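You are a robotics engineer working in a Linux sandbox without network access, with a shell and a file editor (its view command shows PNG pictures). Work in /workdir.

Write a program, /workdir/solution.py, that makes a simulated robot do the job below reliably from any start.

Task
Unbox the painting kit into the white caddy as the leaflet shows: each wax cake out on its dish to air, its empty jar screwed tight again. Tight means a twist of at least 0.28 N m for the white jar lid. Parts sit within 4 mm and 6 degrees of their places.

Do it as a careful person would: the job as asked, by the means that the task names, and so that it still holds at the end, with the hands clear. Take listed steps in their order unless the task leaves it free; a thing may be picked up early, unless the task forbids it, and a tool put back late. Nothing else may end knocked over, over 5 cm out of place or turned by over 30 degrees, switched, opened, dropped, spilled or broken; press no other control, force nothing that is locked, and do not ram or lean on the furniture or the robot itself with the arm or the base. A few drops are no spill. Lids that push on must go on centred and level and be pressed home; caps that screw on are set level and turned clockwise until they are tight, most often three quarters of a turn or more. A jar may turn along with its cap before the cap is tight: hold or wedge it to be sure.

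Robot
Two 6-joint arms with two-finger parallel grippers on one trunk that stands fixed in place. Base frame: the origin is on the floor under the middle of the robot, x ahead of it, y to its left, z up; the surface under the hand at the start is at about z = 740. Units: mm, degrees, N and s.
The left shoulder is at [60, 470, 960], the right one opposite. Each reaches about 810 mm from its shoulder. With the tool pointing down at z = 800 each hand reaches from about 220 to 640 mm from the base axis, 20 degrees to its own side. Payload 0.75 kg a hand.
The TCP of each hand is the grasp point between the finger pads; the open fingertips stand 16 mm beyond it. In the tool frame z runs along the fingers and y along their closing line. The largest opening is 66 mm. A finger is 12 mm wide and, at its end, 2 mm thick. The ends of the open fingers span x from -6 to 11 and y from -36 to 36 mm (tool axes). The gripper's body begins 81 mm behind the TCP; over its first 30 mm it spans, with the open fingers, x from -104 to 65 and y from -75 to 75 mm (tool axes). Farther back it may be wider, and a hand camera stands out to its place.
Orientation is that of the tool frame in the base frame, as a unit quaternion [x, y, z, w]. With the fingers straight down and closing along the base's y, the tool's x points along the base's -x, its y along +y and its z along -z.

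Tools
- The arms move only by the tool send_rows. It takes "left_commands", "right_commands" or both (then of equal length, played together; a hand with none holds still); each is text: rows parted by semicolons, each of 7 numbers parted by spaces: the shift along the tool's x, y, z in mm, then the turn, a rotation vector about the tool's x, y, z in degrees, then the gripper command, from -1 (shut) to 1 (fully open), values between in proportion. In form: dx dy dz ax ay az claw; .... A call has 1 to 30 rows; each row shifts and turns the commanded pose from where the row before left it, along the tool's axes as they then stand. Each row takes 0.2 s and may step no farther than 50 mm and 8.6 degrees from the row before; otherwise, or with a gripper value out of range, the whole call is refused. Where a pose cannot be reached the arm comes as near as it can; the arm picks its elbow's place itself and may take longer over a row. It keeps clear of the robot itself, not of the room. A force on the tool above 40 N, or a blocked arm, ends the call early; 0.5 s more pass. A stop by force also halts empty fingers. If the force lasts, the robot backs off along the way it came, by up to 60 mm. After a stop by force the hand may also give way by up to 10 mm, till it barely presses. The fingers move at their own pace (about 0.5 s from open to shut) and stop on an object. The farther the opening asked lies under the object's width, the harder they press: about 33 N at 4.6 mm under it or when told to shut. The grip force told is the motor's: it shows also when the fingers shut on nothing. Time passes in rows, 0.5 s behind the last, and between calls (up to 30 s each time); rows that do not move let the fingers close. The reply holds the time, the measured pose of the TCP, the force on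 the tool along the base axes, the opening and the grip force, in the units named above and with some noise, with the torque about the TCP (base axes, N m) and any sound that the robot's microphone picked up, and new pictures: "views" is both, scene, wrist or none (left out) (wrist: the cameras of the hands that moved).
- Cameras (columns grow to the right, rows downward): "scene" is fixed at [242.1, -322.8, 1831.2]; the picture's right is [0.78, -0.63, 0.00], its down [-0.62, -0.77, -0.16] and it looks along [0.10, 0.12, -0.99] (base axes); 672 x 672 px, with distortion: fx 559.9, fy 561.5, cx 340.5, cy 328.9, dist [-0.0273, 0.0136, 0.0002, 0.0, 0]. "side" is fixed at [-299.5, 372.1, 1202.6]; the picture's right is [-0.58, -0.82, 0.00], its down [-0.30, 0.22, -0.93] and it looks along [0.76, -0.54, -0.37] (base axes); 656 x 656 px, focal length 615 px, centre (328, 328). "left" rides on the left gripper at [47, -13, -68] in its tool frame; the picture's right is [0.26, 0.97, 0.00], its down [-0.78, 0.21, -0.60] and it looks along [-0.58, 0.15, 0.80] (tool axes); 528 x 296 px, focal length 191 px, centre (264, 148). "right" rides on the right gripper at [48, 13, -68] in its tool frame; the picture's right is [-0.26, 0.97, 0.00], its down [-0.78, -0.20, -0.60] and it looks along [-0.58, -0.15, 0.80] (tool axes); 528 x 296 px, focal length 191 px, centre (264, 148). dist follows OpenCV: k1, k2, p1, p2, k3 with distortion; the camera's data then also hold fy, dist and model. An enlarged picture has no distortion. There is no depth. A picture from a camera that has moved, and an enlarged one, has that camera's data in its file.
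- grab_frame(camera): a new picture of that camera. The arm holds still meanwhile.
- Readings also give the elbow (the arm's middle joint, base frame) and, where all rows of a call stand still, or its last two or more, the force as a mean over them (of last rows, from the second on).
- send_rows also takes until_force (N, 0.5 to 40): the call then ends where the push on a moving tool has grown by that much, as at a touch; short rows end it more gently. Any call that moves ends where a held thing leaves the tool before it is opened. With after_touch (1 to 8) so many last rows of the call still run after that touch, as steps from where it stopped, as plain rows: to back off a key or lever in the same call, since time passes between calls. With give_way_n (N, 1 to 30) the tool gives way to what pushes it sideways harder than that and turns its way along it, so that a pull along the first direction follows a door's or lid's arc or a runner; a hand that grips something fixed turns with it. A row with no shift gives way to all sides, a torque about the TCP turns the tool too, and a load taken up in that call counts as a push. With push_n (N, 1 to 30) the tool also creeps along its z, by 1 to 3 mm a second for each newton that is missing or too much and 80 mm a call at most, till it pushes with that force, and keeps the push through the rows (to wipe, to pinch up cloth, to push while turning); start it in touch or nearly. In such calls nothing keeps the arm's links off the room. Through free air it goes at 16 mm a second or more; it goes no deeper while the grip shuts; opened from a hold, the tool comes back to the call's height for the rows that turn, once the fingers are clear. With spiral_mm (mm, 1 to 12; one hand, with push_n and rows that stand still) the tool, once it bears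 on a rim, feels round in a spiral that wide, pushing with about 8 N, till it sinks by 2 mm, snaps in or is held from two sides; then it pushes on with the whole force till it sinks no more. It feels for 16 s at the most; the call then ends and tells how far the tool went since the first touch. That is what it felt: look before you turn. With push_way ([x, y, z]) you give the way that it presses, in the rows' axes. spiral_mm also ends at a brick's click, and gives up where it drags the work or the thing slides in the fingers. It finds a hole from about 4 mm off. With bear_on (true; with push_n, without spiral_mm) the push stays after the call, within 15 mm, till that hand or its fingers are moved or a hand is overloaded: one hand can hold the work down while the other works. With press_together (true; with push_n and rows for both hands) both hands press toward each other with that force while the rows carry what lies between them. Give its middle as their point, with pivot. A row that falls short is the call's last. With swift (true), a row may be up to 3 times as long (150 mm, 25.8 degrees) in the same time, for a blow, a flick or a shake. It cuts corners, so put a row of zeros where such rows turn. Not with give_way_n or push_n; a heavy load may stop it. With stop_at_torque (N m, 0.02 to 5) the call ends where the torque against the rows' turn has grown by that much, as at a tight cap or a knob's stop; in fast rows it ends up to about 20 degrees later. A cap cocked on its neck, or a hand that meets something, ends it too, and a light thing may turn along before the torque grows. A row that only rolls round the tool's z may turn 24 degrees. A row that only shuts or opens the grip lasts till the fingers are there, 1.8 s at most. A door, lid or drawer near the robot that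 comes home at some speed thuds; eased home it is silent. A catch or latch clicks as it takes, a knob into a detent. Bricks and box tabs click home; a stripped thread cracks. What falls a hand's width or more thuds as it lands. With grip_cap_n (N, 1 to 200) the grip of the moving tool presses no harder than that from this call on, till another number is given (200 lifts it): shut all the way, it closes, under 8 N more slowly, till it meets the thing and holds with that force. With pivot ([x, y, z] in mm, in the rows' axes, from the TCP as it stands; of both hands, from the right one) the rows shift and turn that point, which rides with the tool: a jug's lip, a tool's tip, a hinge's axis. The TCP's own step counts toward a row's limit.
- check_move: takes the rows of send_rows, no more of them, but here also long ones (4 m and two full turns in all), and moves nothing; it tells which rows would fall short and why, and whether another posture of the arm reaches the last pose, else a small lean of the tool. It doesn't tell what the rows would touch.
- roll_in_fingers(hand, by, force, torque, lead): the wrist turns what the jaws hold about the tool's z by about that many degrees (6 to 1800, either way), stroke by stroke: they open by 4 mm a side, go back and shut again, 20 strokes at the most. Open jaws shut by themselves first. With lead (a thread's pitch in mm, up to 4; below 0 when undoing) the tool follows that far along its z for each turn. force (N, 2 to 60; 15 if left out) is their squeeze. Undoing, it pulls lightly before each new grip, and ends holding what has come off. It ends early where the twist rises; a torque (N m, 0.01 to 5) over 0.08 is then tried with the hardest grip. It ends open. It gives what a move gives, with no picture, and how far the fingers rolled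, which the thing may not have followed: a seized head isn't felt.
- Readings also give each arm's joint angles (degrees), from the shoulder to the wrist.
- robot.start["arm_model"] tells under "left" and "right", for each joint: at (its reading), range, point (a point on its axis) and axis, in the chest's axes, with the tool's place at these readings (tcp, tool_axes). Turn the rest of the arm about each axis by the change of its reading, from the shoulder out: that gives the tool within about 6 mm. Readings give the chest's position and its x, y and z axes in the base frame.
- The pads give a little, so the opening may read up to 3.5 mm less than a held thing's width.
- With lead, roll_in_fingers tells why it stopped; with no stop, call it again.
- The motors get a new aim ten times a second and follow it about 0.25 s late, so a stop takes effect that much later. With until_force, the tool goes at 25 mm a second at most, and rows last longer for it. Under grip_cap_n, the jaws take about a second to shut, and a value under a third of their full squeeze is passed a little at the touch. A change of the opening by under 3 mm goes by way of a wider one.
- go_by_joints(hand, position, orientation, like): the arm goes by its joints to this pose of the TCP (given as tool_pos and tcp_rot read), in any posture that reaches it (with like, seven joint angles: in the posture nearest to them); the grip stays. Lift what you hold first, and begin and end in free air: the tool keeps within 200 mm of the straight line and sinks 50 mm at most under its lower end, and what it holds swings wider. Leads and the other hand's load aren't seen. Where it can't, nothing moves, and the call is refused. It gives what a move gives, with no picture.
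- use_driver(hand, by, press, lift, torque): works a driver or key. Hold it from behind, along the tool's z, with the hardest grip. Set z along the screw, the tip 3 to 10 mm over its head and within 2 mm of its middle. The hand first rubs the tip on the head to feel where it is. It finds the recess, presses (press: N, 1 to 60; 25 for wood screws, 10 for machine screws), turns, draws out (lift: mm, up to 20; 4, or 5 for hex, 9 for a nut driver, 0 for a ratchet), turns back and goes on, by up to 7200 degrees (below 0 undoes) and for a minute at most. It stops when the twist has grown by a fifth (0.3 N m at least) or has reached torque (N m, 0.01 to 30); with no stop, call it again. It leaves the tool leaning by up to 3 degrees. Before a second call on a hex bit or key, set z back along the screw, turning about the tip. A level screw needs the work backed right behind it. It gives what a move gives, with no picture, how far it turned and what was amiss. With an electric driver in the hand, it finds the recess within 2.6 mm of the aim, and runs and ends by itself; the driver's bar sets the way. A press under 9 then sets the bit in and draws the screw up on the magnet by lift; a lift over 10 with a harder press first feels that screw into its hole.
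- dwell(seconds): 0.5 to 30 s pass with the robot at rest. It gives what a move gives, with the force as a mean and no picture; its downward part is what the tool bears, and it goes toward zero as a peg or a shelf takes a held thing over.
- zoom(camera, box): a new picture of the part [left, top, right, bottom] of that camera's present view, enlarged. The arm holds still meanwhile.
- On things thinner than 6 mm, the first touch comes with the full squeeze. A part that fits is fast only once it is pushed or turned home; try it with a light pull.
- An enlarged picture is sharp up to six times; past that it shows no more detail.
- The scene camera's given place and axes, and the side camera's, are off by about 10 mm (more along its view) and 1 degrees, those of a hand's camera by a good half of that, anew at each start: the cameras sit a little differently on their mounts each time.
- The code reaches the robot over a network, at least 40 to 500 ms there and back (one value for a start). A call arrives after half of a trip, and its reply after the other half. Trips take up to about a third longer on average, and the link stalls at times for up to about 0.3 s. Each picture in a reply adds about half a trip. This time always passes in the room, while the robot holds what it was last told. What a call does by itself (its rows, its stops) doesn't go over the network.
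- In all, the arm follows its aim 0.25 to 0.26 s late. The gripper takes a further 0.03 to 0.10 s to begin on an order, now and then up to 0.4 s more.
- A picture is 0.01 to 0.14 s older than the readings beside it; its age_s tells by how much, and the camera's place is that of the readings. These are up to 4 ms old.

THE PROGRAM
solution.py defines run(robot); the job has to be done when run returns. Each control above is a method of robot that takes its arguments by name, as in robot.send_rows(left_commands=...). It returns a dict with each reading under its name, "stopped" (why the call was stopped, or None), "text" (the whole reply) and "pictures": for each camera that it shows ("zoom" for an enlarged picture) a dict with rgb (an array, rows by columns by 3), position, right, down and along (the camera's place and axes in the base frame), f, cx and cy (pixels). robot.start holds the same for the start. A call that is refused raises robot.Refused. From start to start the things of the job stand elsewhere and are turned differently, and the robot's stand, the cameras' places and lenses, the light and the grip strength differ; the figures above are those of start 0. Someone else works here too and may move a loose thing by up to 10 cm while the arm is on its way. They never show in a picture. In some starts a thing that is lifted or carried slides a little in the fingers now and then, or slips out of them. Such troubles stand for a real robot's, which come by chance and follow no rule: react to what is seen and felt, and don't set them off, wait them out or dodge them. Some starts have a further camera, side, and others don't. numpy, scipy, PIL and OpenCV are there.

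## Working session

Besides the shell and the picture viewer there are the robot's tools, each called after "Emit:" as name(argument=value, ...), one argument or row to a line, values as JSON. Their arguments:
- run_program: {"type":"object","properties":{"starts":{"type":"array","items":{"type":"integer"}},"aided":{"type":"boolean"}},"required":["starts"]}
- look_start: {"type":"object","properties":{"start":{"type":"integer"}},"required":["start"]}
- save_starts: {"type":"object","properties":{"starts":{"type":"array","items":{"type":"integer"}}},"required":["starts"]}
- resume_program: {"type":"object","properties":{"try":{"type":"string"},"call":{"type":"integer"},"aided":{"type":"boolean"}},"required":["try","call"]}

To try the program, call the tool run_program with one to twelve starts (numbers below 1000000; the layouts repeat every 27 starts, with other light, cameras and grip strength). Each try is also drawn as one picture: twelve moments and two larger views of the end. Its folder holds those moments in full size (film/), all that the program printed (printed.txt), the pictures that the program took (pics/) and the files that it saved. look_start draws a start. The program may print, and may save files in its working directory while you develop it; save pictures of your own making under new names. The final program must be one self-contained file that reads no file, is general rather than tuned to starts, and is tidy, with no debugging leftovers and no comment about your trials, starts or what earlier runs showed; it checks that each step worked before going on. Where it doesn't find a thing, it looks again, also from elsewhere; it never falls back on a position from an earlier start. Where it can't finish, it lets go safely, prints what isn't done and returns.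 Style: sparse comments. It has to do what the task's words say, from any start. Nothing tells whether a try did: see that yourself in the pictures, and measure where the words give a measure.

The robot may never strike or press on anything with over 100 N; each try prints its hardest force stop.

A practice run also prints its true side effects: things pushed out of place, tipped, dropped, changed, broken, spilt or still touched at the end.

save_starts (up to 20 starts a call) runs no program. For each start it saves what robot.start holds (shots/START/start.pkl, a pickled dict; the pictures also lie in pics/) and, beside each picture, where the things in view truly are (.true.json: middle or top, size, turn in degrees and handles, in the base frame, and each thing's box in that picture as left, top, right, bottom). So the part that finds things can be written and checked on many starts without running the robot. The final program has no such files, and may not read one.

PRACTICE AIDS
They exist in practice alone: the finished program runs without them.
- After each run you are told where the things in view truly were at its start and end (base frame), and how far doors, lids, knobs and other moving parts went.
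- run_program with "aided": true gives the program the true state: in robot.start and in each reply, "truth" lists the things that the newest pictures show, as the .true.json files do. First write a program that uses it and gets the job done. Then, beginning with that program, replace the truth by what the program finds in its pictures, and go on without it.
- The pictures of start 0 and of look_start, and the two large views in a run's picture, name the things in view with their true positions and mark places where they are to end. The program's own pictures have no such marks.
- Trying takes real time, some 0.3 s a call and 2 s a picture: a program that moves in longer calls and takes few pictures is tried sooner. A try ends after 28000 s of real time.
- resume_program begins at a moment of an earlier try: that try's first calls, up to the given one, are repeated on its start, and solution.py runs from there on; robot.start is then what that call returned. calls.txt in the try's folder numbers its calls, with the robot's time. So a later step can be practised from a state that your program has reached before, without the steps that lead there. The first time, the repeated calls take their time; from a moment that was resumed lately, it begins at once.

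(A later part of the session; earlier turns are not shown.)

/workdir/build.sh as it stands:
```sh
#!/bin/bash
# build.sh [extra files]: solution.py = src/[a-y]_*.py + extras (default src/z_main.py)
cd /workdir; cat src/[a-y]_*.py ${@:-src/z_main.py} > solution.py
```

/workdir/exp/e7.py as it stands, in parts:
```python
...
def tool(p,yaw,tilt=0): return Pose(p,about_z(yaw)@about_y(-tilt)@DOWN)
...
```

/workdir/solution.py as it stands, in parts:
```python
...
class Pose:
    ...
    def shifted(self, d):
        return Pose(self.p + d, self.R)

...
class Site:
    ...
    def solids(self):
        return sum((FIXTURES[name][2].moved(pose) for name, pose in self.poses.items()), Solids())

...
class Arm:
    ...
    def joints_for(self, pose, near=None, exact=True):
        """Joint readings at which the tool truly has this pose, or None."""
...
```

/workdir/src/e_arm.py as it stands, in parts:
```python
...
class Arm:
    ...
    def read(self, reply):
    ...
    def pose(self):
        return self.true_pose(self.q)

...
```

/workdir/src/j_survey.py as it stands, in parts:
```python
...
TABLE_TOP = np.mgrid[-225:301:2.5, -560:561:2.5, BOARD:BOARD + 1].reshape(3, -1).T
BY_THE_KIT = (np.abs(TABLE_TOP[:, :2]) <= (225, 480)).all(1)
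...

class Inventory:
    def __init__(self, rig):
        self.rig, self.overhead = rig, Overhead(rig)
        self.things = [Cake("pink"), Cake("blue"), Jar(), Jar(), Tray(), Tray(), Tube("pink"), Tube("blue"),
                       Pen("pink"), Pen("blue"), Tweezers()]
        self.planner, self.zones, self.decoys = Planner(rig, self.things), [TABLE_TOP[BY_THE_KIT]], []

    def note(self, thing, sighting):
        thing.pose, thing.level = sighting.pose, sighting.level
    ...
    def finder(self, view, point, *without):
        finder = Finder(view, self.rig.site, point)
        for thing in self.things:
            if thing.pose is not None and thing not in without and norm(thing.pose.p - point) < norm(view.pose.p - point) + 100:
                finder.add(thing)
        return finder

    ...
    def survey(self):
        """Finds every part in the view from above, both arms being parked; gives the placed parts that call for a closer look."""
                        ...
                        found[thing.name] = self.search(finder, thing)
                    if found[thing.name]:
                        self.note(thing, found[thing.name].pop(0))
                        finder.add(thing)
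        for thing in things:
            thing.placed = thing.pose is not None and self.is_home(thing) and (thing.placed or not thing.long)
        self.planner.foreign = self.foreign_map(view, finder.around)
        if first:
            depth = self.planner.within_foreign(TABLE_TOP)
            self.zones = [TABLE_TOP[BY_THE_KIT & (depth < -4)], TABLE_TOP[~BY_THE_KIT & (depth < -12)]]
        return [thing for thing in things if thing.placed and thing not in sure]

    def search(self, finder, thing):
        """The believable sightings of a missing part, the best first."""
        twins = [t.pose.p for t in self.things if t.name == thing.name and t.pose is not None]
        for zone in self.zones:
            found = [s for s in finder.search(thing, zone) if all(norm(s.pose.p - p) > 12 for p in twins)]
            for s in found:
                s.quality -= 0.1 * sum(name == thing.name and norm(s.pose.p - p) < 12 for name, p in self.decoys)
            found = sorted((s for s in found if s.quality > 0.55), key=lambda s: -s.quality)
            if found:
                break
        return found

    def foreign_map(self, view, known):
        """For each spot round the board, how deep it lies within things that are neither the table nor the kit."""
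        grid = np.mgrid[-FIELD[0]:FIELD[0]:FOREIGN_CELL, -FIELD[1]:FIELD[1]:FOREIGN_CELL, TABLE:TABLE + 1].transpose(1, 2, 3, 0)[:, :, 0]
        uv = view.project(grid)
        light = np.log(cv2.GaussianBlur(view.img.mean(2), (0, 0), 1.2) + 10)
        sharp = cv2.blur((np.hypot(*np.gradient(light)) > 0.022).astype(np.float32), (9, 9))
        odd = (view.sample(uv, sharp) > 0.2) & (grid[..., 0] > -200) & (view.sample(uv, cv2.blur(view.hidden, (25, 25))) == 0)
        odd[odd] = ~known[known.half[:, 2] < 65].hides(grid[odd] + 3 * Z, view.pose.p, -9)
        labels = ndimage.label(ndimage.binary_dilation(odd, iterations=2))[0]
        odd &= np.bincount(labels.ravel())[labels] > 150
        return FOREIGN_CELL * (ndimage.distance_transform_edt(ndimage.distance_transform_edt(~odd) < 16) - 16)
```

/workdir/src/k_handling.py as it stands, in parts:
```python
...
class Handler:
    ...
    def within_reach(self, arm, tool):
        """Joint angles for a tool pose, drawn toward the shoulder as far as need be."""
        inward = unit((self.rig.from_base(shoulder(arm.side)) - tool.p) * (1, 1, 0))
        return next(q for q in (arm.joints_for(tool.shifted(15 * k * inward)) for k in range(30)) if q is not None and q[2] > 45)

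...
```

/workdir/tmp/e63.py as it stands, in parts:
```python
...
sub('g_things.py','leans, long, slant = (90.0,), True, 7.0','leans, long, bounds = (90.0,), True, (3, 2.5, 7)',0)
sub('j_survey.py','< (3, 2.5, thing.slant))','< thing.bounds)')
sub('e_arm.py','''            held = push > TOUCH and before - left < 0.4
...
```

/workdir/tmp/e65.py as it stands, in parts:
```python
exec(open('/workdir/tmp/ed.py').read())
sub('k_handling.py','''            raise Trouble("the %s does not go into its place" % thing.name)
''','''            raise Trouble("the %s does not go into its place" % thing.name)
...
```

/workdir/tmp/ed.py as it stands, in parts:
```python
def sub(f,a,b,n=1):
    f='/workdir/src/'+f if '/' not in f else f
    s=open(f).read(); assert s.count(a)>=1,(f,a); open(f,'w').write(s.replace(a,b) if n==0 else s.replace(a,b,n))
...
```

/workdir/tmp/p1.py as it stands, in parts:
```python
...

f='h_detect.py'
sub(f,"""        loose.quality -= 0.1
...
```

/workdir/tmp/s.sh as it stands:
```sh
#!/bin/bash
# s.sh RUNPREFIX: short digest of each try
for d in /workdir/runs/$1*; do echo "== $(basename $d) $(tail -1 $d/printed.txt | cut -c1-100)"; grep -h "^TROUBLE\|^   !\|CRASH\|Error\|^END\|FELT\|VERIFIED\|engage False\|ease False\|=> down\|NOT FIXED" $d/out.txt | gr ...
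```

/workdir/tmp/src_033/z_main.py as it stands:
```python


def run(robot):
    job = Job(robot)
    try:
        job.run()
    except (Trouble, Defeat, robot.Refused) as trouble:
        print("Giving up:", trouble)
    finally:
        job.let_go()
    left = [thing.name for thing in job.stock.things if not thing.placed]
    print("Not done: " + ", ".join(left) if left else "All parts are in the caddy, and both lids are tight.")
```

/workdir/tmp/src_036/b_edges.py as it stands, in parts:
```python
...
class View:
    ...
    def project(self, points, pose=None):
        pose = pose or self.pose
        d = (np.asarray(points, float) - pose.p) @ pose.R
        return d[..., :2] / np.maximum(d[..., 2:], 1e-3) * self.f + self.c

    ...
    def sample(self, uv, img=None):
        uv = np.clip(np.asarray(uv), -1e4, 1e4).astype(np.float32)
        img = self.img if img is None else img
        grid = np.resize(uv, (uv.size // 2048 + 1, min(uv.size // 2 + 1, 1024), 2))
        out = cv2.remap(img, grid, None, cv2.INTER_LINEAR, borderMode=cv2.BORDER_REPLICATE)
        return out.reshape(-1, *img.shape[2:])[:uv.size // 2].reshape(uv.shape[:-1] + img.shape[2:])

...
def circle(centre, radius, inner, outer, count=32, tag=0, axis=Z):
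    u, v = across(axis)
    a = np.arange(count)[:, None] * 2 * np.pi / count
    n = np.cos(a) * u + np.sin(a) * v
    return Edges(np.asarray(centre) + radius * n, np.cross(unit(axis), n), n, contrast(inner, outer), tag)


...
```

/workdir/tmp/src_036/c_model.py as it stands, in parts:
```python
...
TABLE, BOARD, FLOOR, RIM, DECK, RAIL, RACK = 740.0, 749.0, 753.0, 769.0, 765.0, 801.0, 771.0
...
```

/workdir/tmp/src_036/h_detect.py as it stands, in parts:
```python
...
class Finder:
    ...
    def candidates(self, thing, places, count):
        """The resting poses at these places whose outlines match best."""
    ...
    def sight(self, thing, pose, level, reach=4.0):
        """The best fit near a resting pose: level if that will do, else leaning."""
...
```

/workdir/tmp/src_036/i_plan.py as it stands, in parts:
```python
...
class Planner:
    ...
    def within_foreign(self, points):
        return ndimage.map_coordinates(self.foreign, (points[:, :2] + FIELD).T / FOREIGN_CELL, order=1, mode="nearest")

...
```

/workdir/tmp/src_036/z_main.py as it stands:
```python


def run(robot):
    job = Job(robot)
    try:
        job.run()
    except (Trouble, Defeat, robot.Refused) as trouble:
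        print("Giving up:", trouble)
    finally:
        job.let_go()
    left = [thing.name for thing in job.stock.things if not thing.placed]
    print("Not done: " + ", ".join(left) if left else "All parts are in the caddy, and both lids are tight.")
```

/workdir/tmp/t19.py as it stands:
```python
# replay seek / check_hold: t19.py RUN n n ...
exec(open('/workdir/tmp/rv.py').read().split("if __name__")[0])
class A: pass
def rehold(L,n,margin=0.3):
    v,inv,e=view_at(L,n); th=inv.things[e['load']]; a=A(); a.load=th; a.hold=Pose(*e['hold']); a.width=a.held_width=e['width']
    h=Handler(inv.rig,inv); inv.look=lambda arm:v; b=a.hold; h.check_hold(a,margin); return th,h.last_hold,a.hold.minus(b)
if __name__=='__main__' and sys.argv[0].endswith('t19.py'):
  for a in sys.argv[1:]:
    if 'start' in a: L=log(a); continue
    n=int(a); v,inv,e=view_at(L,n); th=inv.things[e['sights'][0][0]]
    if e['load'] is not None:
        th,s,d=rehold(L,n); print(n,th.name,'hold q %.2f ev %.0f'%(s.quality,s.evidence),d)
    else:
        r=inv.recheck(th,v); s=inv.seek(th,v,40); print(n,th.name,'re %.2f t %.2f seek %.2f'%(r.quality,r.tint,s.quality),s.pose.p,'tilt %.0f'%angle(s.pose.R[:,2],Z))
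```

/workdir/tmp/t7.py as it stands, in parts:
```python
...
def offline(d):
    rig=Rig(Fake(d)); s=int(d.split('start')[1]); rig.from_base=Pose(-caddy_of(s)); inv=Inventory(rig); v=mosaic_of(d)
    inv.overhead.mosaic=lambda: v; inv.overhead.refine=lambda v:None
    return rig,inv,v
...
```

```bash
cd /workdir; ./build.sh; sed -i 's/inv.overhead.mosaic=lambda: v/inv.overhead.mosaic=lambda **k: v/' tmp/t7.py; cat > tmp/t70.py <<'EOF'
import sys; args=sys.argv[1:]; sys.argv=['x','none']
exec(open('/workdir/tmp/t7.py').read())
for d in args:
    rig,inv,v=offline(d); inv.survey(); t0=time.time()
    f=inv.finder(v,DECK*Z); out=[]
    for th in inv.things:
        if th.name in [o[0] for o in out]: continue
        s=f.search(th,inv.zones[1]); out.append((th.name,[(round(float(x.quality),2),x.pose.p.round().tolist()) for x in s if x.quality>0.4]))
    print(d[-7:],len(inv.zones[0]),len(inv.zones[1]),f'{time.time()-t0:.0f}s',[o for o in out if o[1]],flush=True)
EOF
(timeout 560 python3 tmp/t70.py runs/012_start29 runs/012_start31 runs/012_start33 runs/012_start36 runs/012_start40 runs/012_start44 > tmp/o70.txt 2>&1 &) ; timeout 560 python3 tmp/t25.py pen tweezers; cat tmp/o70.txt; ls -d runs/012*|head -40
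```

```text
pen        none n18 xy>1.5:0 >3:0 z>2.5:0 a>4:0 | drop n36 xy>1.5:0 >3:0 z>2.5:8 a>4:0 | pivot n36 xy>1.5:2 >3:0 z>2.5:0 a>4:0
tweezers   none n9 xy>1.5:0 >3:0 z>2.5:0 a>4:0 | drop n18 xy>1.5:1 >3:1 z>2.5:11 a>4:1 | pivot n18 xy>1.5:11 >3:7 z>2.5:2 a>4:4
[]
/workdir/tmp/all.py:1416: RuntimeWarning: Mean of empty slice.
  size = int(40 * view.scale(places.mean(0))) + 1
numpy/_core/_methods.py:136: RuntimeWarning: invalid value encountered in divide
  ret = um.true_divide(
Traceback (most recent call last):
  File "/workdir/tmp/t70.py", line 8, in <module>
    s=f.search(th,inv.zones[1]); out.append((th.name,[(round(float(x.quality),2),x.pose.p.round().tolist()) for x in s if x.quality>0.4]))
  File "/workdir/tmp/all.py", line 1494, in search
    found = self.find(thing, places[self.rack.top(places) > 0], 6) if thing.long else []
            ~~~~~~~~~^^^^^^^^^^^^^^^^^^^^^^^^^^^^^^^^^^^^^^^^^^^^^
  File "/workdir/tmp/all.py", line 1484, in find
    best, found, skin = [], [self.sight(thing, *c) for c in self.candidates(thing, places, count)], thing.solids.skin(4)
                                                            ~~~~~~~~~~~~~~~^^^^^^^^^^^^^^^^^^^^^^
  File "/workdir/tmp/all.py", line 1416, in candidates
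    size = int(40 * view.scale(places.mean(0))) + 1
           ~~~^^^^^^^^^^^^^^^^^^^^^^^^^^^^^^^^^
ValueError: cannot convert float NaN to integer
runs/012_start29
runs/012_start30
runs/012_start31
runs/012_start32
runs/012_start34
runs/012_start35
runs/012_start36
runs/012_start37
runs/012_start39
runs/012_start42
runs/012_start43
runs/012_start45
```

```bash
cd /workdir; cat > tmp/e1.py <<'EOF'
exec(open('/workdir/tmp/ed.py').read())
sub('h_detect.py','''        best, found, skin = [], [self.sight(thing, *c) for c in self.candidates(thing, places, count)], thing.solids.skin(4)
''','''        found = [self.sight(thing, *c) for c in self.candidates(thing, places, count)] if len(places) else []
        best, skin = [], thing.solids.skin(4)
''')
sub('k_handling.py','''        return next(q for q in (arm.joints_for(tool.shifted(15 * k * inward)) for k in range(30)) if q is not None and q[2] > 45)''',
'''        options = (arm.joints_for(tool.shifted(15 * k * inward)) for k in range(30))
        return next((q for q in options if q is not None and q[2] > 45), None)''')
EOF
python3 tmp/e1.py; ./build.sh; grep -n "next(\|max(\(.*\) for\|min(\(.*\) for" solution.py | cut -c1-170; (timeout 500 python3 tmp/t70.py runs/012_start29 runs/012_start31 runs/012_start32 runs/012_start36 > tmp/o70.txt 2>&1 &) ; sleep 5; timeout 500 python3 tmp/t70.py runs/012_start39 runs/012_start42 runs/012_start43 runs/012_start45; sleep 10; cat tmp/o70.txt
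```

```text
488:        return max((f for f in fits if f), key=lambda f: f.count, default=None)
982:        count = max(len(aims) for aims, _ in plans.values())
1186:        return min(abs(angle(pose.R[:, 2], Z) - lean) for lean in self.leans) > 5
1419:        uv = view.project(self.resting(thing, places, next(thing.stances())[0]))
1459:        loose = max((Sighting(thing, view, around, s, spread_of(thing, s.R, 8, 5, 12, 12), reach) for s in starts), key=lambda s: s.quality)
1469:        gaps = vec(*[around.distance(skin + s * ray).min() for s in slides])
1601:            if (clear - rooms / 2).min() > 0.3 and all(gap.min() > 0.5 for gap in own):
1666:        cuts = [max(start - min(near.distance(skin + h * way).min() for h in (3, 6, 10, 16, 24)), 0) for way in ways]
1667:        k = int(np.argmin([max(c, 0.4) + 2 * (1 - w[2]) for c, w in zip(cuts, ways)]))
1674:                if all(t.body().distance(g(skin) + h * Z).min() > 0 for t in others for h in (0, 12, 30))]
1711:        loose = [(t.body().distance(points).min(), k) for k, t in enumerate(self.things) if t is not thing and t.pose and not t.placed]
1745:        other = next(hand_solids(other) for other in self.rig.arms.values() if other is not arm)
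1757:            wanted = np.minimum(*[gaps[k] + 0.3 * np.linalg.norm(clouds - clouds[k], axis=2).max(1) for k in (0, -1)]).clip(None, 28)
1842:        best = max((Sighting(thing, view, around, s, spread_of(thing, s.R, *slack), 2 * doubt, thing.level) for s in starts),
1855:            cocked = max((Sighting(thing, view, around, s, spread_of(thing, s.R, *spread), 2 * spread[0]) for s in starts),
1876:        if max(s.quality for s in found + [best]) < 0.65:
1902:            fit = max((fit_from(np.zeros(3), r) for r in ((3, 2, 2), (14, 8, 4, 2, 2))), key=lambda f: f.count)
1905:                fit = fit_from(max((fit_from(s, (16, 6)) for s in starts), key=lambda f: f.count).x, (16, 12, 8, 4, 2, 2))
2041:        return next((q for q in options if q is not None and q[2] > 45), None)
2202:                other = max((fit(s, shift, lean) for s in starts), key=lambda s: s.evidence)
2227:            tips = min(tool_at(0)(finger_section(s, arm.width, 0))[:, 2].min() for s in (1, -1))
2359:        self.turner = next(arm for arm in self.rig.arms.values() if arm is not self.holder)
2534:        if min(turner.true_pose(q).R[2, 2] for q in np.linspace(*path[:2], 9)) < 0.12:
2590:                offset = next(offsets, None)
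2732:                thing = next(t for t in things if rounds[t] and not t.placed)
start39 66447 14820 5s [('jar', [(0.48, [-215.0, -540.0, 762.0]), (0.48, [-214.0, 556.0, 762.0]), (0.47, [226.0, -171.0, 761.0]), (0.47, [-215.0, 486.0, 762.0]), (0.45, [-26.0, 530.0, 763.0]), (0.4, [286.0, -182.0, 761.0])])]
start42 66156 17254 7s [('jar', [(0.46, [301.0, 415.0, 762.0])]), ('pink tube', [(0.54, [185.0, 495.0, 756.0])]), ('tweezers', [(0.47, [-12.0, 549.0, 743.0])])]
start43 66178 15400 6s [('jar', [(0.51, [240.0, 408.0, 764.0]), (0.43, [282.0, 412.0, 761.0])]), ('tweezers', [(0.52, [232.0, 509.0, 742.0])])]
start45 64987 17927 6s [('pink wax cake', [(0.68, [74.0, 520.0, 745.0]), (0.42, [120.0, 483.0, 745.0])]), ('jar', [(0.48, [-215.0, -510.0, 762.0]), (0.47, [-26.0, 534.0, 763.0]), (0.47, [-214.0, 532.0, 762.0]), (0.47, [-214.0, 506.0, 762.0])]), ('tweezers', [(0.66, [115.0, 488.0, 743.0])])]
start29 65689 16383 6s [('pink wax cake', [(0.42, [170.0, 520.0, 745.0])]), ('jar', [(0.55, [-211.0, 503.0, 761.0]), (0.52, [-211.0, 541.0, 761.0]), (0.46, [-20.0, 503.0, 761.0])])]
start31 66808 14363 5s [('jar', [(0.49, [251.0, -240.0, 763.0]), (0.48, [-213.0, 537.0, 762.0])])]
start32 64913 14673 5s [('jar', [(0.59, [296.0, 202.0, 762.0]), (0.58, [270.0, 208.0, 762.0]), (0.48, [237.0, 419.0, 761.0])])]
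start36 66448 15595 6s [('pink wax cake', [(0.4, [169.0, 551.0, 745.0])]), ('jar', [(0.46, [239.0, 489.0, 761.0]), (0.45, [285.0, -320.0, 763.0]), (0.42, [271.0, 452.0, 761.0])]), ('tweezers', [(0.54, [300.0, 444.0, 743.0]), (0.4, [289.0, -322.0, 742.0])])]
```

```bash
cd /workdir; cat > tmp/t71.py <<'EOF'
import sys; args=sys.argv[1:]; sys.argv=['x','none']
exec(open('/workdir/tmp/t7.py').read())
ims=[]
for d in args:
    rig,inv,v=offline(d); inv.survey()
    im=u8(v.img).copy()
    for u in v.project(inv.zones[1][::7]).astype(int): cv2.circle(im,tuple(u.tolist()),1,(0,255,0),-1)
    ims.append(cv2.resize(im,None,fx=.5,fy=.5,interpolation=cv2.INTER_AREA))
cv2.imwrite('tmp/m.png',np.vstack(ims)[...,::-1])
EOF
python3 tmp/t71.py runs/012_start45 runs/012_start32
```

```text
(no output)
```

View /workdir/tmp/m.png

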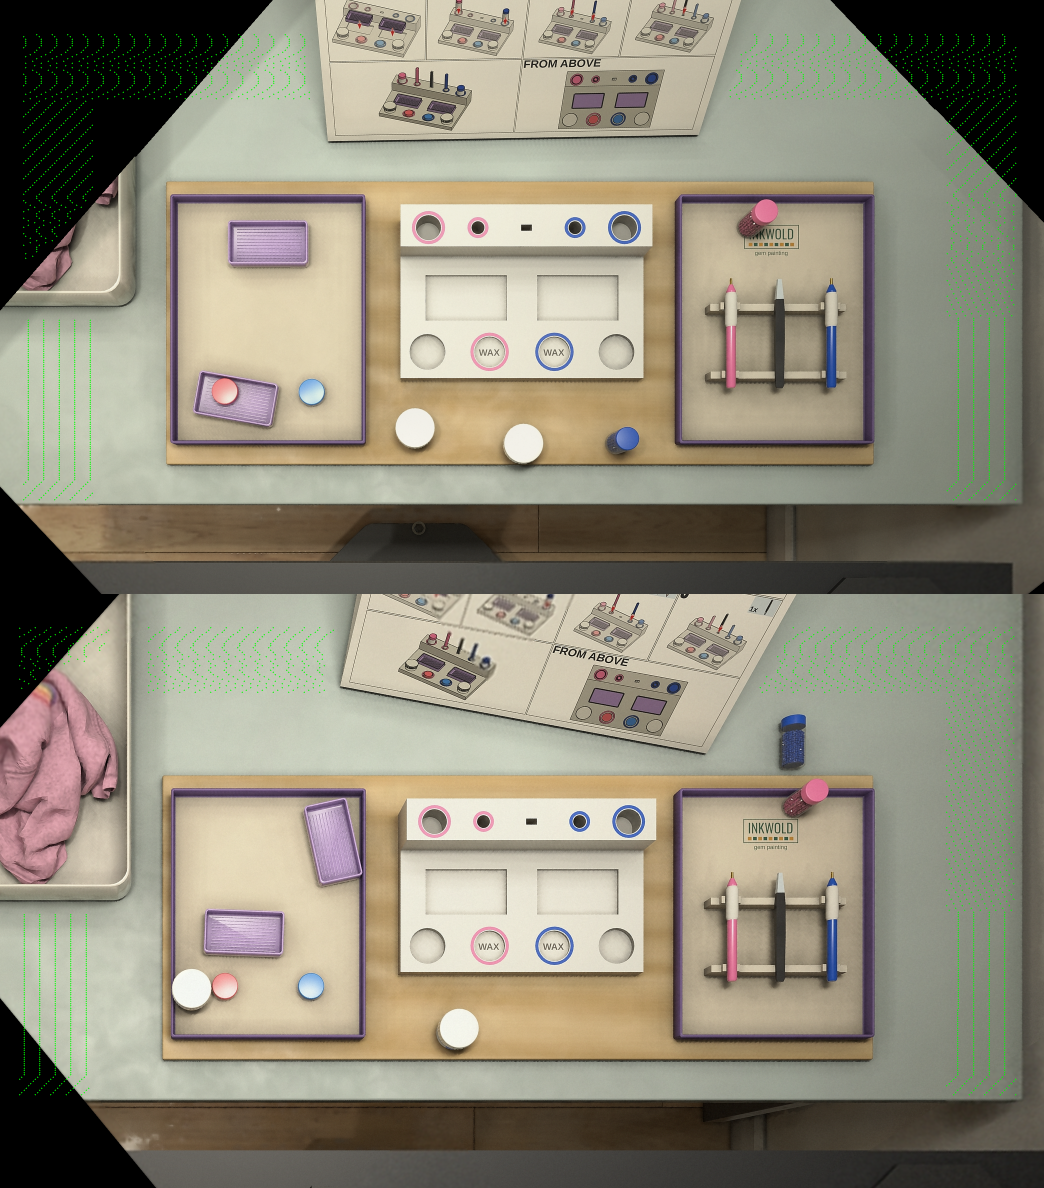

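```bash
cd /workdir; cat > tmp/e1.py <<'EOF'
exec(open('/workdir/tmp/ed.py').read())
sub('j_survey.py','''            depth = self.planner.within_foreign(TABLE_TOP)
            self.zones = [TABLE_TOP[BY_THE_KIT & (depth < -4)], TABLE_TOP[~BY_THE_KIT & (depth < -12)]]''','''            free = self.planner.within_foreign(TABLE_TOP) < -4
            bare = view.sample(view.project(TABLE_TOP), cv2.blur(np.maximum(texture(view), view.hidden), (71, 71))) < 0.04
            self.zones = [TABLE_TOP[free & BY_THE_KIT], TABLE_TOP[free & bare & ~BY_THE_KIT]]''')
sub('j_survey.py','''        light = np.log(cv2.GaussianBlur(view.img.mean(2), (0, 0), 1.2) + 10)
        sharp = cv2.blur((np.hypot(*np.gradient(light)) > 0.022).astype(np.float32), (9, 9))
        odd = (view.sample(uv, sharp) > 0.2) &''','''        odd = (view.sample(uv, texture(view)) > 0.2) &''')
sub('j_survey.py','''class Inventory:''','''def texture(view):
    """For each pixel, the share of its neighbours that lie on an edge."""
    light = np.log(cv2.GaussianBlur(view.img.mean(2), (0, 0), 1.2) + 10)
    return cv2.blur((np.hypot(*np.gradient(light)) > 0.022).astype(np.float32), (9, 9))


class Inventory:''')
EOF
python3 tmp/e1.py; ./build.sh; (timeout 500 python3 tmp/t70.py runs/012_start29 runs/012_start31 runs/012_start32 runs/012_start36 runs/012_start30 runs/012_start34 > tmp/o70.txt 2>&1 &) ; sleep 5; timeout 500 python3 tmp/t70.py runs/012_start39 runs/012_start42 runs/012_start43 runs/012_start45 runs/012_start35 runs/012_start37; sleep 10; cat tmp/o70.txt
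```

```text
start39 66447 9751 3s [('jar', [(0.46, [-26.0, 530.0, 763.0]), (0.43, [246.0, -179.0, 761.0]), (0.42, [252.0, 406.0, 764.0])])]
start42 66156 10704 3s [('jar', [(0.43, [276.0, -161.0, 763.0])])]
start43 66178 8002 2s [('jar', [(0.47, [265.0, 407.0, 764.0]), (0.43, [301.0, 407.0, 764.0]), (0.42, [228.0, 410.0, 764.0])])]
start45 64987 8514 2s [('jar', [(0.49, [-25.0, 518.0, 762.0])])]
start35 66411 11676 2s [('jar', [(0.48, [-206.0, -487.0, 762.0])])]
start37 65740 12543 2s [('jar', [(0.55, [-21.0, 509.0, 762.0]), (0.46, [264.0, 414.0, 763.0])])]
start29 65689 9642 2s [('jar', [(0.47, [-21.0, 511.0, 762.0]), (0.4, [251.0, 416.0, 762.0])])]
start31 66808 10298 3s []
start32 64913 11532 2s [('jar', [(0.49, [283.0, 209.0, 761.0]), (0.47, [246.0, 419.0, 761.0]), (0.46, [-27.0, 535.0, 763.0])])]
start36 66448 10621 2s [('jar', [(0.44, [283.0, -322.0, 762.0]), (0.43, [241.0, 407.0, 764.0])]), ('tweezers', [(0.43, [293.0, -326.0, 742.0])])]
start30 66812 8823 2s [('jar', [(0.5, [113.0, -553.0, 762.0]), (0.49, [302.0, -229.0, 761.0]), (0.4, [-28.0, 527.0, 761.0])])]
start34 65033 12616 3s [('jar', [(0.48, [-26.0, 545.0, 763.0]), (0.48, [-26.0, 502.0, 763.0]), (0.47, [267.0, -231.0, 761.0]), (0.45, [227.0, -225.0, 761.0]), (0.43, [294.0, -237.0, 761.0])])]
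```

```bash
cd /workdir; cat > tmp/e1.py <<'EOF'
exec(open('/workdir/tmp/ed.py').read())
sub('j_survey.py','''        for zone in self.zones:
''','''        for zone, least in zip(self.zones, (0.55, 0.62)):
''')
sub('j_survey.py','''(s for s in found if s.quality > 0.55), key''','''(s for s in found if s.quality > least), key''')
EOF
python3 tmp/e1.py; ./build.sh src/z_main.py exp/dbg.py exp/full.py; python3 -c "import solution"
```

```text
(no output)
```

Emit:
run_program(
  starts=[191,193,180,184,186,192,171,179],
  aided=true,
)

```text
start 191: the program ran to its end; ended at 1022 s after 676 calls; force stops 0; side effects: none; picture: runs/037_start191/film.png
truly, at the start (base frame, mm): wax jar middle [321.0, 178.0, 767.0], turned 61.0 degrees; pink wax cake middle [315.0, 275.0, 758.0], turned -90.0 degrees; lilac sorting tray middle [415.0, 168.0, 761.0], turned 90.0 degrees; pink placing pen middle [377.0, -283.0, 778.0], turned 90.0 degrees; pink drill tube middle [545.0, -215.0, 776.0], turned 161.0 degrees; wax jar middle [291.0, 36.0, 763.0], turned -109.0 degrees; blue wax cake middle [320.0, 178.0, 762.0], turned -18.0 degrees; lilac sorting tray middle [492.0, 243.0, 761.0], turned 78.0 degrees; blue placing pen middle [377.0, -393.0, 778.0], turned 90.0 degrees; blue drill tube middle [569.0, -342.0, 767.0], turned -141.0 degrees; guarded tweezers middle [377.0, -337.0, 774.0], turned 90.0 degrees; white jar lid middle [321.0, 178.0, 778.0], turned 61.0 degrees; white jar lid middle [291.0, 36.0, 774.0], turned -109.0 degrees; white desk caddy middle [420.0, -55.0, 775.0], turned -90.0 degrees; unboxing project board middle [395.0, -55.0, 744.0], turned -90.0 degrees; upturned carton top middle [395.0, -337.0, 763.0], turned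 -90.0 degrees
truly, at the end (base frame, mm): wax jar middle [360.0, 49.0, 771.0], turned -34.0 degrees; pink wax cake middle [358.0, -18.0, 766.0], turned 163.0 degrees; lilac sorting tray middle [419.0, 8.0, 768.0], turned -90.0 degrees; pink placing pen middle [485.0, -3.0, 817.0], turned -102.0 degrees; pink drill tube middle [485.0, 50.0, 803.0], turned 138.0 degrees; wax jar middle [359.0, -160.0, 771.0], turned -39.0 degrees; blue wax cake middle [359.0, -91.0, 766.0], turned 67.0 degrees; lilac sorting tray middle [418.0, -117.0, 768.0], turned -90.0 degrees; blue placing pen middle [485.0, -107.0, 817.0], turned -138.0 degrees; blue drill tube middle [485.0, -160.0, 803.0], turned 95.0 degrees; guarded tweezers middle [485.0, -54.0, 817.0], turned -90.0 degrees; white jar lid middle [360.0, 49.0, 782.0], turned -96.0 degrees; white jar lid middle [359.0, -160.0, 782.0], turned -39.0 degrees; purple kit carton middle [395.0, 227.0, 759.0], turned -90.0 degrees; upturned carton top middle [394.0, -340.0, 763.0], turned -90.0 degrees; unboxing project board middle [395.0, -55.0, 744.0], turned -90.0 degrees
All parts are in the caddy, and both lids are tight.

start 193: the program ran to its end; ended at 732 s after 449 calls; force stops 0; side effects: none; picture: runs/037_start193/film.png
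truly, at the start (base frame, mm): wax jar middle [385.0, 310.0, 759.0], turned -109.0 degrees; pink wax cake middle [367.0, 223.0, 758.0], turned -91.0 degrees; lilac sorting tray middle [395.0, 215.0, 768.0], turned -136.0 degrees; pink placing pen middle [427.0, -332.0, 778.0], turned 90.0 degrees; pink drill tube middle [526.0, -380.0, 780.0], turned 55.0 degrees; wax jar middle [312.0, -47.0, 763.0], turned -47.0 degrees; blue wax cake middle [365.0, 129.0, 758.0], turned -90.0 degrees; lilac sorting tray middle [530.0, 177.0, 761.0], turned -90.0 degrees; blue placing pen middle [427.0, -443.0, 778.0], turned 90.0 degrees; blue drill tube middle [453.0, -295.0, 780.0], turned -112.0 degrees; guarded tweezers middle [427.0, -387.0, 774.0], turned 90.0 degrees; white jar lid middle [385.0, 313.0, 769.0], turned -109.0 degrees; white jar lid middle [312.0, -47.0, 774.0], turned -48.0 degrees; purple kit carton middle [445.0, 177.0, 759.0], turned -90.0 degrees; upturned carton top middle [445.0, -387.0, 763.0], turned -90.0 degrees; unboxing project board middle [445.0, -105.0, 744.0], turned -90.0 degrees
truly, at the end (base frame, mm): wax jar middle [409.0, -1.0, 771.0], turned 132.0 degrees; pink wax cake middle [408.0, -68.0, 766.0], turned 25.0 degrees; lilac sorting tray middle [469.0, -167.0, 768.0], turned -90.0 degrees; pink placing pen middle [535.0, -53.0, 817.0], turned -113.0 degrees; pink drill tube middle [534.0, 0.0, 803.0], turned 15.0 degrees; wax jar middle [409.0, -210.0, 771.0], turned -169.0 degrees; blue wax cake middle [409.0, -141.0, 766.0], turned 156.0 degrees; lilac sorting tray middle [468.0, -42.0, 768.0], turned -90.0 degrees; blue placing pen middle [535.0, -157.0, 817.0], turned -116.0 degrees; blue drill tube middle [535.0, -210.0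, 803.0], turned 104.0 degrees; guarded tweezers middle [535.0, -104.0, 817.0], turned -90.0 degrees; white jar lid middle [409.0, -1.0, 782.0], turned 132.0 degrees; white jar lid middle [409.0, -210.0, 782.0], turned -169.0 degrees
All parts are in the caddy, and both lids are tight.

start 180: the program ran to its end; ended at 697 s after 463 calls; force stops 0; side effects: none; picture: runs/037_start180/film.png
truly, at the start (base frame, mm): wax jar middle [306.0, -105.0, 763.0], turned 57.0 degrees; pink wax cake middle [365.0, 225.0, 762.0], turned -90.0 degrees; lilac sorting tray middle [357.0, 213.0, 761.0], turned 80.0 degrees; pink placing pen middle [427.0, -333.0, 778.0], turned 90.0 degrees; pink drill tube middle [551.0, -360.0, 780.0], turned 76.0 degrees; wax jar middle [323.0, 14.0, 763.0], turned -123.0 degrees; blue wax cake middle [365.0, 129.0, 758.0], turned -90.0 degrees; lilac sorting tray middle [530.0, 177.0, 761.0], turned -90.0 degrees; blue placing pen middle [427.0, -443.0, 778.0], turned 90.0 degrees; blue drill tube middle [309.0, -213.0, 776.0], turned -78.0 degrees; guarded tweezers middle [427.0, -387.0, 774.0], turned 90.0 degrees; white jar lid middle [306.0, -105.0, 774.0], turned 57.0 degrees; white jar lid middle [323.0, 14.0, 774.0], turned -123.0 degrees; unboxing project board middle [445.0, -105.0, 744.0], turned -90.0 degrees; purple kit carton middle [445.0, 177.0, 759.0], turned -90.0 degrees; white desk caddy middle [470.0, -105.0, 775.0], turned -90.0 degrees
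truly, at the end (base frame, mm): wax jar middle [406.0, 0.0, 771.0], turned 170.0 degrees; pink wax cake middle [407.0, -67.0, 766.0], turned -176.0 degrees; lilac sorting tray middle [466.0, -167.0, 768.0], turned -90.0 degrees; pink placing pen middle [532.0, -52.0, 817.0], turned -97.0 degrees; pink drill tube middle [533.0, 2.0, 803.0], turned -18.0 degrees; wax jar middle [407.0, -209.0, 771.0], turned -56.0 degrees; blue wax cake middle [407.0, -140.0, 766.0], turned 156.0 degrees; lilac sorting tray middle [466.0, -42.0, 768.0], turned -90.0 degrees; blue placing pen middle [533.0, -156.0, 817.0], turned -130.0 degrees; blue drill tube middle [533.0, -209.0, 803.0], turned 87.0 degrees; guarded tweezers middle [532.0, -104.0, 817.0], turned -90.0 degrees; white jar lid middle [406.0, 0.0, 782.0], turned 170.0 degrees; white jar lid middle [407.0, -209.0, 782.0], turned -56.0 degrees
All parts are in the caddy, and both lids are tight.

start 184: the program ran to its end; ended at 974 s after 517 calls; force stops 0; side effects: none; picture: runs/037_start184/film.png
truly, at the start (base frame, mm): wax jar middle [490.0, 94.0, 767.0], turned 27.0 degrees; pink wax cake middle [365.0, 225.0, 758.0], turned -90.0 degrees; lilac sorting tray middle [359.0, 155.0, 761.0], turned 90.0 degrees; pink placing pen middle [427.0, -332.0, 778.0], turned 90.0 degrees; pink drill tube middle [597.0, -445.0, 776.0], turned 82.0 degrees; wax jar middle [324.0, 315.0, 754.0], turned 98.0 degrees; blue wax cake middle [363.0, 129.0, 762.0], turned -89.0 degrees; lilac sorting tray middle [505.0, 222.0, 761.0], turned -163.0 degrees; blue placing pen middle [427.0, -442.0, 778.0], turned 90.0 degrees; blue drill tube middle [546.0, -421.0, 780.0], turned 135.0 degrees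; guarded tweezers middle [427.0, -387.0, 774.0], turned 90.0 degrees; white jar lid middle [490.0, 94.0, 778.0], turned 27.0 degrees; white jar lid middle [324.0, 315.0, 765.0], turned 98.0 degrees; purple kit carton middle [445.0, 177.0, 759.0], turned -90.0 degrees; white desk caddy middle [470.0, -105.0, 775.0], turned -90.0 degrees; unboxing project board middle [445.0, -105.0, 744.0], turned -90.0 degrees
truly, at the end (base frame, mm): wax jar middle [409.0, 1.0, 771.0], turned 21.0 degrees; pink wax cake middle [408.0, -69.0, 766.0], turned 91.0 degrees; lilac sorting tray middle [468.0, -167.0, 768.0], turned -90.0 degrees; pink placing pen middle [535.0, -53.0, 817.0], turned -97.0 degrees; pink drill tube middle [534.0, 1.0, 803.0], turned 82.0 degrees; wax jar middle [410.0, -209.0, 771.0], turned 144.0 degrees; blue wax cake middle [408.0, -141.0, 766.0], turned 141.0 degrees; lilac sorting tray middle [469.0, -42.0, 768.0], turned 90.0 degrees; blue placing pen middle [535.0, -158.0, 817.0], turned -128.0 degrees; blue drill tube middle [535.0, -210.0, 803.0], turned -40.0 degrees; guarded tweezers middle [536.0, -105.0, 817.0], turned -90.0 degrees; white jar lid middle [409.0, 1.0, 782.0], turned 21.0 degrees; white jar lid middle [410.0, -209.0, 782.0], turned 144.0 degrees
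All parts are in the caddy, and both lids are tight.

start 186: the program ran to its end; ended at 696 s after 447 calls; force stops 0; side effects: none; picture: runs/037_start186/film.png
truly, at the start (base frame, mm): wax jar middle [360.0, 217.0, 767.0], turned -123.0 degrees; pink wax cake middle [365.0, 275.0, 758.0], turned -90.0 degrees; lilac sorting tray middle [450.0, 227.0, 761.0], turned -90.0 degrees; pink placing pen middle [427.0, -283.0, 778.0], turned 90.0 degrees; pink drill tube middle [625.0, -146.0, 767.0], turned -106.0 degrees; wax jar middle [351.0, 142.0, 767.0], turned -105.0 degrees; blue wax cake middle [365.0, 179.0, 758.0], turned -90.0 degrees; lilac sorting tray middle [526.0, 275.0, 761.0], turned -100.0 degrees; blue placing pen middle [427.0, -393.0, 778.0], turned 90.0 degrees; blue drill tube middle [632.0, -275.0, 752.0], turned 90.0 degrees; guarded tweezers middle [427.0, -337.0, 774.0], turned 90.0 degrees; white jar lid middle [360.0, 217.0, 778.0], turned -123.0 degrees; white jar lid middle [351.0, 142.0, 778.0], turned -105.0 degrees; white desk caddy middle [470.0, -55.0, 775.0], turned -90.0 degrees; upturned carton top middle [445.0, -337.0, 763.0], turned -90.0 degrees; unboxing project board middle [445.0, -55.0, 744.0], turned -90.0 degrees
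truly, at the end (base frame, mm): wax jar middle [408.0, -160.0, 771.0], turned 10.0 degrees; pink wax cake middle [409.0, -20.0, 766.0], turned 97.0 degrees; lilac sorting tray middle [468.0, -118.0, 768.0], turned 90.0 degrees; pink placing pen middle [535.0, -3.0, 817.0], turned -119.0 degrees; pink drill tube middle [535.0, 51.0, 803.0], turned -71.0 degrees; wax jar middle [409.0, 51.0, 771.0], turned -177.0 degrees; blue wax cake middle [409.0, -92.0, 766.0], turned -128.0 degrees; lilac sorting tray middle [468.0, 6.0, 768.0], turned 90.0 degrees; blue placing pen middle [535.0, -107.0, 817.0], turned -118.0 degrees; blue drill tube middle [535.0, -159.0, 803.0], turned 5.0 degrees; guarded tweezers middle [535.0, -55.0, 817.0], turned -90.0 degrees; white jar lid middle [408.0, -160.0, 782.0], turned 10.0 degrees; white jar lid middle [409.0, 51.0, 782.0], turned -177.0 degrees
All parts are in the caddy, and both lids are tight.

start 192: the program ran to its end; ended at 762 s after 434 calls; force stops 0; side effects: none; picture: runs/037_start192/film.png
truly, at the start (base frame, mm): pink wax cake middle [316.0, 276.0, 758.0], turned -95.0 degrees; lilac sorting tray middle [401.0, 227.0, 761.0], turned -90.0 degrees; pink placing pen middle [377.0, -283.0, 778.0], turned 90.0 degrees; pink drill tube middle [553.0, -431.0, 776.0], turned 84.0 degrees; wax jar middle [340.0, 254.0, 773.0], turned -126.0 degrees; blue wax cake middle [315.0, 179.0, 758.0], turned -90.0 degrees; lilac sorting tray middle [480.0, 227.0, 761.0], turned -90.0 degrees; blue placing pen middle [377.0, -393.0, 778.0], turned 90.0 degrees; blue drill tube middle [383.0, -429.0, 780.0], turned -61.0 degrees; guarded tweezers middle [377.0, -337.0, 774.0], turned 90.0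 degrees; white jar lid middle [290.0, 34.0, 774.0], turned 143.0 degrees; white jar lid middle [345.0, 244.0, 775.0], turned -126.0 degrees; purple kit carton middle [395.0, 227.0, 759.0], turned -90.0 degrees; white desk caddy middle [420.0, -55.0, 775.0], turned -90.0 degrees; unboxing project board middle [395.0, -55.0, 744.0], turned -90.0 degrees; upturned carton top middle [395.0, -337.0, 763.0], turned -90.0 degrees
truly, at the end (base frame, mm): pink wax cake middle [361.0, -19.0, 766.0], turned 112.0 degrees; lilac sorting tray middle [421.0, -115.0, 768.0], turned 90.0 degrees; pink placing pen middle [486.0, -2.0, 817.0], turned -105.0 degrees; pink drill tube middle [486.0, 50.0, 803.0], turned -110.0 degrees; wax jar middle [360.0, -159.0, 771.0], turned -93.0 degrees; blue wax cake middle [360.0, -89.0, 766.0], turned 142.0 degrees; lilac sorting tray middle [421.0, 8.0, 768.0], turned -90.0 degrees; blue placing pen middle [485.0, -106.0, 817.0], turned -129.0 degrees; blue drill tube middle [487.0, -159.0, 803.0], turned 108.0 degrees; guarded tweezers middle [486.0, -55.0, 817.0], turned -91.0 degrees; white jar lid middle [361.0, 51.0, 782.0], turned 102.0 degrees; white jar lid middle [360.0, -159.0, 782.0], turned -93.0 degrees; purple kit carton middle [395.0, 227.0, 759.0], turned -90.0 degrees; upturned carton top middle [395.0, -338.0, 763.0], turned -90.0 degrees; unboxing project board middle [395.0, -55.0, 744.0], turned -90.0 degrees
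All parts are in the caddy, and both lids are tight.

start 171: the program ran to its end; ended at 748 s after 446 calls; force stops 4, the hardest at 40 N; side effects: none; picture: runs/037_start171/film.png
truly, at the start (base frame, mm): wax jar middle [335.0, 183.0, 773.0], turned -135.0 degrees; pink wax cake middle [317.0, 274.0, 758.0], turned -90.0 degrees; lilac sorting tray middle [369.0, 275.0, 761.0], turned -77.0 degrees; pink placing pen middle [377.0, -283.0, 778.0], turned 90.0 degrees; pink drill tube middle [585.0, -315.0, 767.0], turned 41.0 degrees; wax jar middle [575.0, 247.0, 758.0], turned -71.0 degrees; blue wax cake middle [307.0, 181.0, 758.0], turned -91.0 degrees; lilac sorting tray middle [480.0, 227.0, 761.0], turned -90.0 degrees; blue placing pen middle [377.0, -393.0, 778.0], turned 90.0 degrees; blue drill tube middle [569.0, -429.0, 767.0], turned 149.0 degrees; guarded tweezers middle [377.0, -337.0, 774.0], turned 90.0 degrees; white jar lid middle [346.0, 180.0, 775.0], turned -135.0 degrees; white jar lid middle [578.0, 247.0, 769.0], turned -71.0 degrees; purple kit carton middle [395.0, 227.0, 759.0], turned -90.0 degrees; white desk caddy middle [420.0, -55.0, 775.0], turned -90.0 degrees; upturned carton top middle [395.0, -337.0, 763.0], turned -90.0 degrees
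truly, at the end (base frame, mm): wax jar middle [359.0, -160.0, 771.0], turned -155.0 degrees; pink wax cake middle [361.0, -19.0, 766.0], turned 38.0 degrees; lilac sorting tray middle [419.0, 6.0, 768.0], turned 90.0 degrees; pink placing pen middle [486.0, -3.0, 817.0], turned -111.0 degrees; pink drill tube middle [486.0, 51.0, 803.0], turned 107.0 degrees; wax jar middle [359.0, 51.0, 771.0], turned -48.0 degrees; blue wax cake middle [359.0, -91.0, 766.0], turned -171.0 degrees; lilac sorting tray middle [419.0, -117.0, 768.0], turned 90.0 degrees; blue placing pen middle [485.0, -107.0, 817.0], turned -128.0 degrees; blue drill tube middle [486.0, -160.0, 803.0], turned 55.0 degrees; guarded tweezers middle [484.0, -55.0, 817.0], turned -90.0 degrees; white jar lid middle [359.0, -160.0, 782.0], turned -155.0 degrees; white jar lid middle [359.0, 51.0, 782.0], turned -48.0 degrees; upturned carton top middle [395.0, -338.0, 763.0], turned -90.0 degrees; purple kit carton middle [399.0, 229.0, 759.0], turned -90.0 degrees; unboxing project board middle [395.0, -55.0, 744.0], turned -90.0 degrees
All parts are in the caddy, and both lids are tight.

start 179: the program ran to its end; ended at 806 s after 437 calls; force stops 0; side effects: none; picture: runs/037_start179/film.png
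truly, at the start (base frame, mm): wax jar middle [480.0, 158.0, 767.0], turned -82.0 degrees; pink wax cake middle [312.0, 272.0, 758.0], turned -86.0 degrees; lilac sorting tray middle [400.0, 227.0, 761.0], turned -90.0 degrees; pink placing pen middle [377.0, -282.0, 778.0], turned 90.0 degrees; pink drill tube middle [312.0, -250.0, 780.0], turned -3.0 degrees; wax jar middle [334.0, 297.0, 773.0], turned -146.0 degrees; blue wax cake middle [315.0, 179.0, 758.0], turned -90.0 degrees; lilac sorting tray middle [488.0, 242.0, 761.0], turned -80.0 degrees; blue placing pen middle [377.0, -392.0, 778.0], turned 90.0 degrees; blue drill tube middle [543.0, -104.0, 776.0], turned -126.0 degrees; guarded tweezers middle [377.0, -337.0, 774.0], turned 90.0 degrees; white jar lid middle [480.0, 158.0, 778.0], turned -82.0 degrees; white jar lid middle [344.0, 292.0, 775.0], turned -146.0 degrees; white desk caddy middle [420.0, -55.0, 775.0], turned -90.0 degrees; unboxing project board middle [395.0, -55.0, 744.0], turned -90.0 degrees; purple kit carton middle [395.0, 227.0, 759.0], turned -90.0 degrees
truly, at the end (base frame, mm): wax jar middle [359.0, 50.0, 771.0], turned -86.0 degrees; pink wax cake middle [360.0, -18.0, 766.0], turned -173.0 degrees; lilac sorting tray middle [419.0, -116.0, 768.0], turned 90.0 degrees; pink placing pen middle [485.0, -2.0, 817.0], turned -103.0 degrees; pink drill tube middle [485.0, 51.0, 803.0], turned 147.0 degrees; wax jar middle [360.0, -160.0, 771.0], turned 133.0 degrees; blue wax cake middle [359.0, -91.0, 766.0], turned 154.0 degrees; lilac sorting tray middle [420.0, 7.0, 768.0], turned -90.0 degrees; blue placing pen middle [485.0, -107.0, 817.0], turned -126.0 degrees; blue drill tube middle [486.0, -159.0, 803.0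], turned 173.0 degrees; guarded tweezers middle [486.0, -54.0, 817.0], turned -90.0 degrees; white jar lid middle [359.0, 50.0, 782.0], turned -86.0 degrees; white jar lid middle [360.0, -160.0, 782.0], turned 133.0 degrees; purple kit carton middle [395.0, 227.0, 759.0], turned -90.0 degrees; upturned carton top middle [395.0, -339.0, 763.0], turned -90.0 degrees; unboxing project board middle [395.0, -55.0, 744.0], turned -90.0 degrees
All parts are in the caddy, and both lids are tight.
```

```bash
cd /workdir; tmp/s.sh 037 150 | head -80
```

```text
== 037_start171 All parts are in the caddy, and both lids are tight.
   ! 42 send_rows ['stopped in row 9 (left hand): the force on the tool passed its limit at 40 N (the readings are from after the stop)
   ! 45 send_rows ['stopped in row 9 (left hand): the force on the tool passed its limit at 40 N (the readings are from after the stop)
   ! 48 send_rows ['stopped in row 10 (left hand): the force on the tool passed its limit at 40 N (the readings are from after the stop)
TROUBLE 50 Trouble the left hand was stopped
   ! 63 send_rows ['stopped in row 4 (left hand): the force on the tool passed its limit at 40 N (the readings are from after the stop)
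TROUBLE 65 Trouble the left hand was stopped
VERIFIED 212 215 pink wax cake True
  => down [0.41 0.06 0.02]
END 745.6 445 []
== 037_start179 All parts are in the caddy, and both lids are tight.
  => down [0.42 0.19 0.14]
  => down [1.83 2.48 3.25]
TROUBLE 237 Replan the lilac tray is in its place already
END 799.9 436 []
== 037_start180 All parts are in the caddy, and both lids are tight.
  => down [0.75 0.07 0.04]
  ease False (24.7, 0.8, 10.373999999999999) (-2.0 0.4 29.5 F0) (0.1 -0.2 28.8 F1) (1.0 0.2 29.1 F1) (-0.7 2.4 27.0 F2) (-0.3 1.6 25.8 F2) (-0.2 -0.3 
  FELT 8 [ -0.77   1.04 -24.29   0.71   0.11  -0.2 ] [-1.2 -0.4  0.2]
VERIFIED 415 418 blue pen True
END 695.5 462 []
== 037_start184 All parts are in the caddy, and both lids are tight.
  => down [0.66 0.05 0.01]
   ! 154 send_rows ["right hand out of reach, approached as far as the arm can: row 1 (row 1: the arm can't take that pose from this posture; short by
   ! 202 send_rows ["right hand out of reach, approached as far as the arm can: row 1 (row 1: the arm can't take that pose from this posture; short by
  => down [0.79 0.41 0.04]
  ease False (7.7, 0.7, 1.232) (-0.5 -0.1 13.0 F0) (-0.5 -0.3 11.4 F1) (-0.9 -0.7 8.3 F2) (-0.9 -0.7 8.0 F1) (-1.3 -0.9 6.7 F2) (0.7 0.3 5.7 F1) (1.3 
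  => down [0.78 0.04 0.26]
END 971.2 512 []
== 037_start186 All parts are in the caddy, and both lids are tight.
  => down [0.78 0.08 0.02]
  => down [1.16 0.09 0.29]
  => down [ 5.47  0.02 90.01]
END 695.1 446 []
== 037_start191 All parts are in the caddy, and both lids are tight.
TROUBLE 55 Replan the lilac tray is not where it was thought to be
  => down [0.8  0.   0.28]
  => down [207.51   3.86   0.03]
  => down [0.42 0.12 0.12]
END 1019.8 674 []
== 037_start192 All parts are in the caddy, and both lids are tight.
  => down [2.85 0.07 0.07]
END 758.0 433 []
== 037_start193 All parts are in the caddy, and both lids are tight.
  => down [1.76 0.05 0.34]
END 729.1 448 []
```

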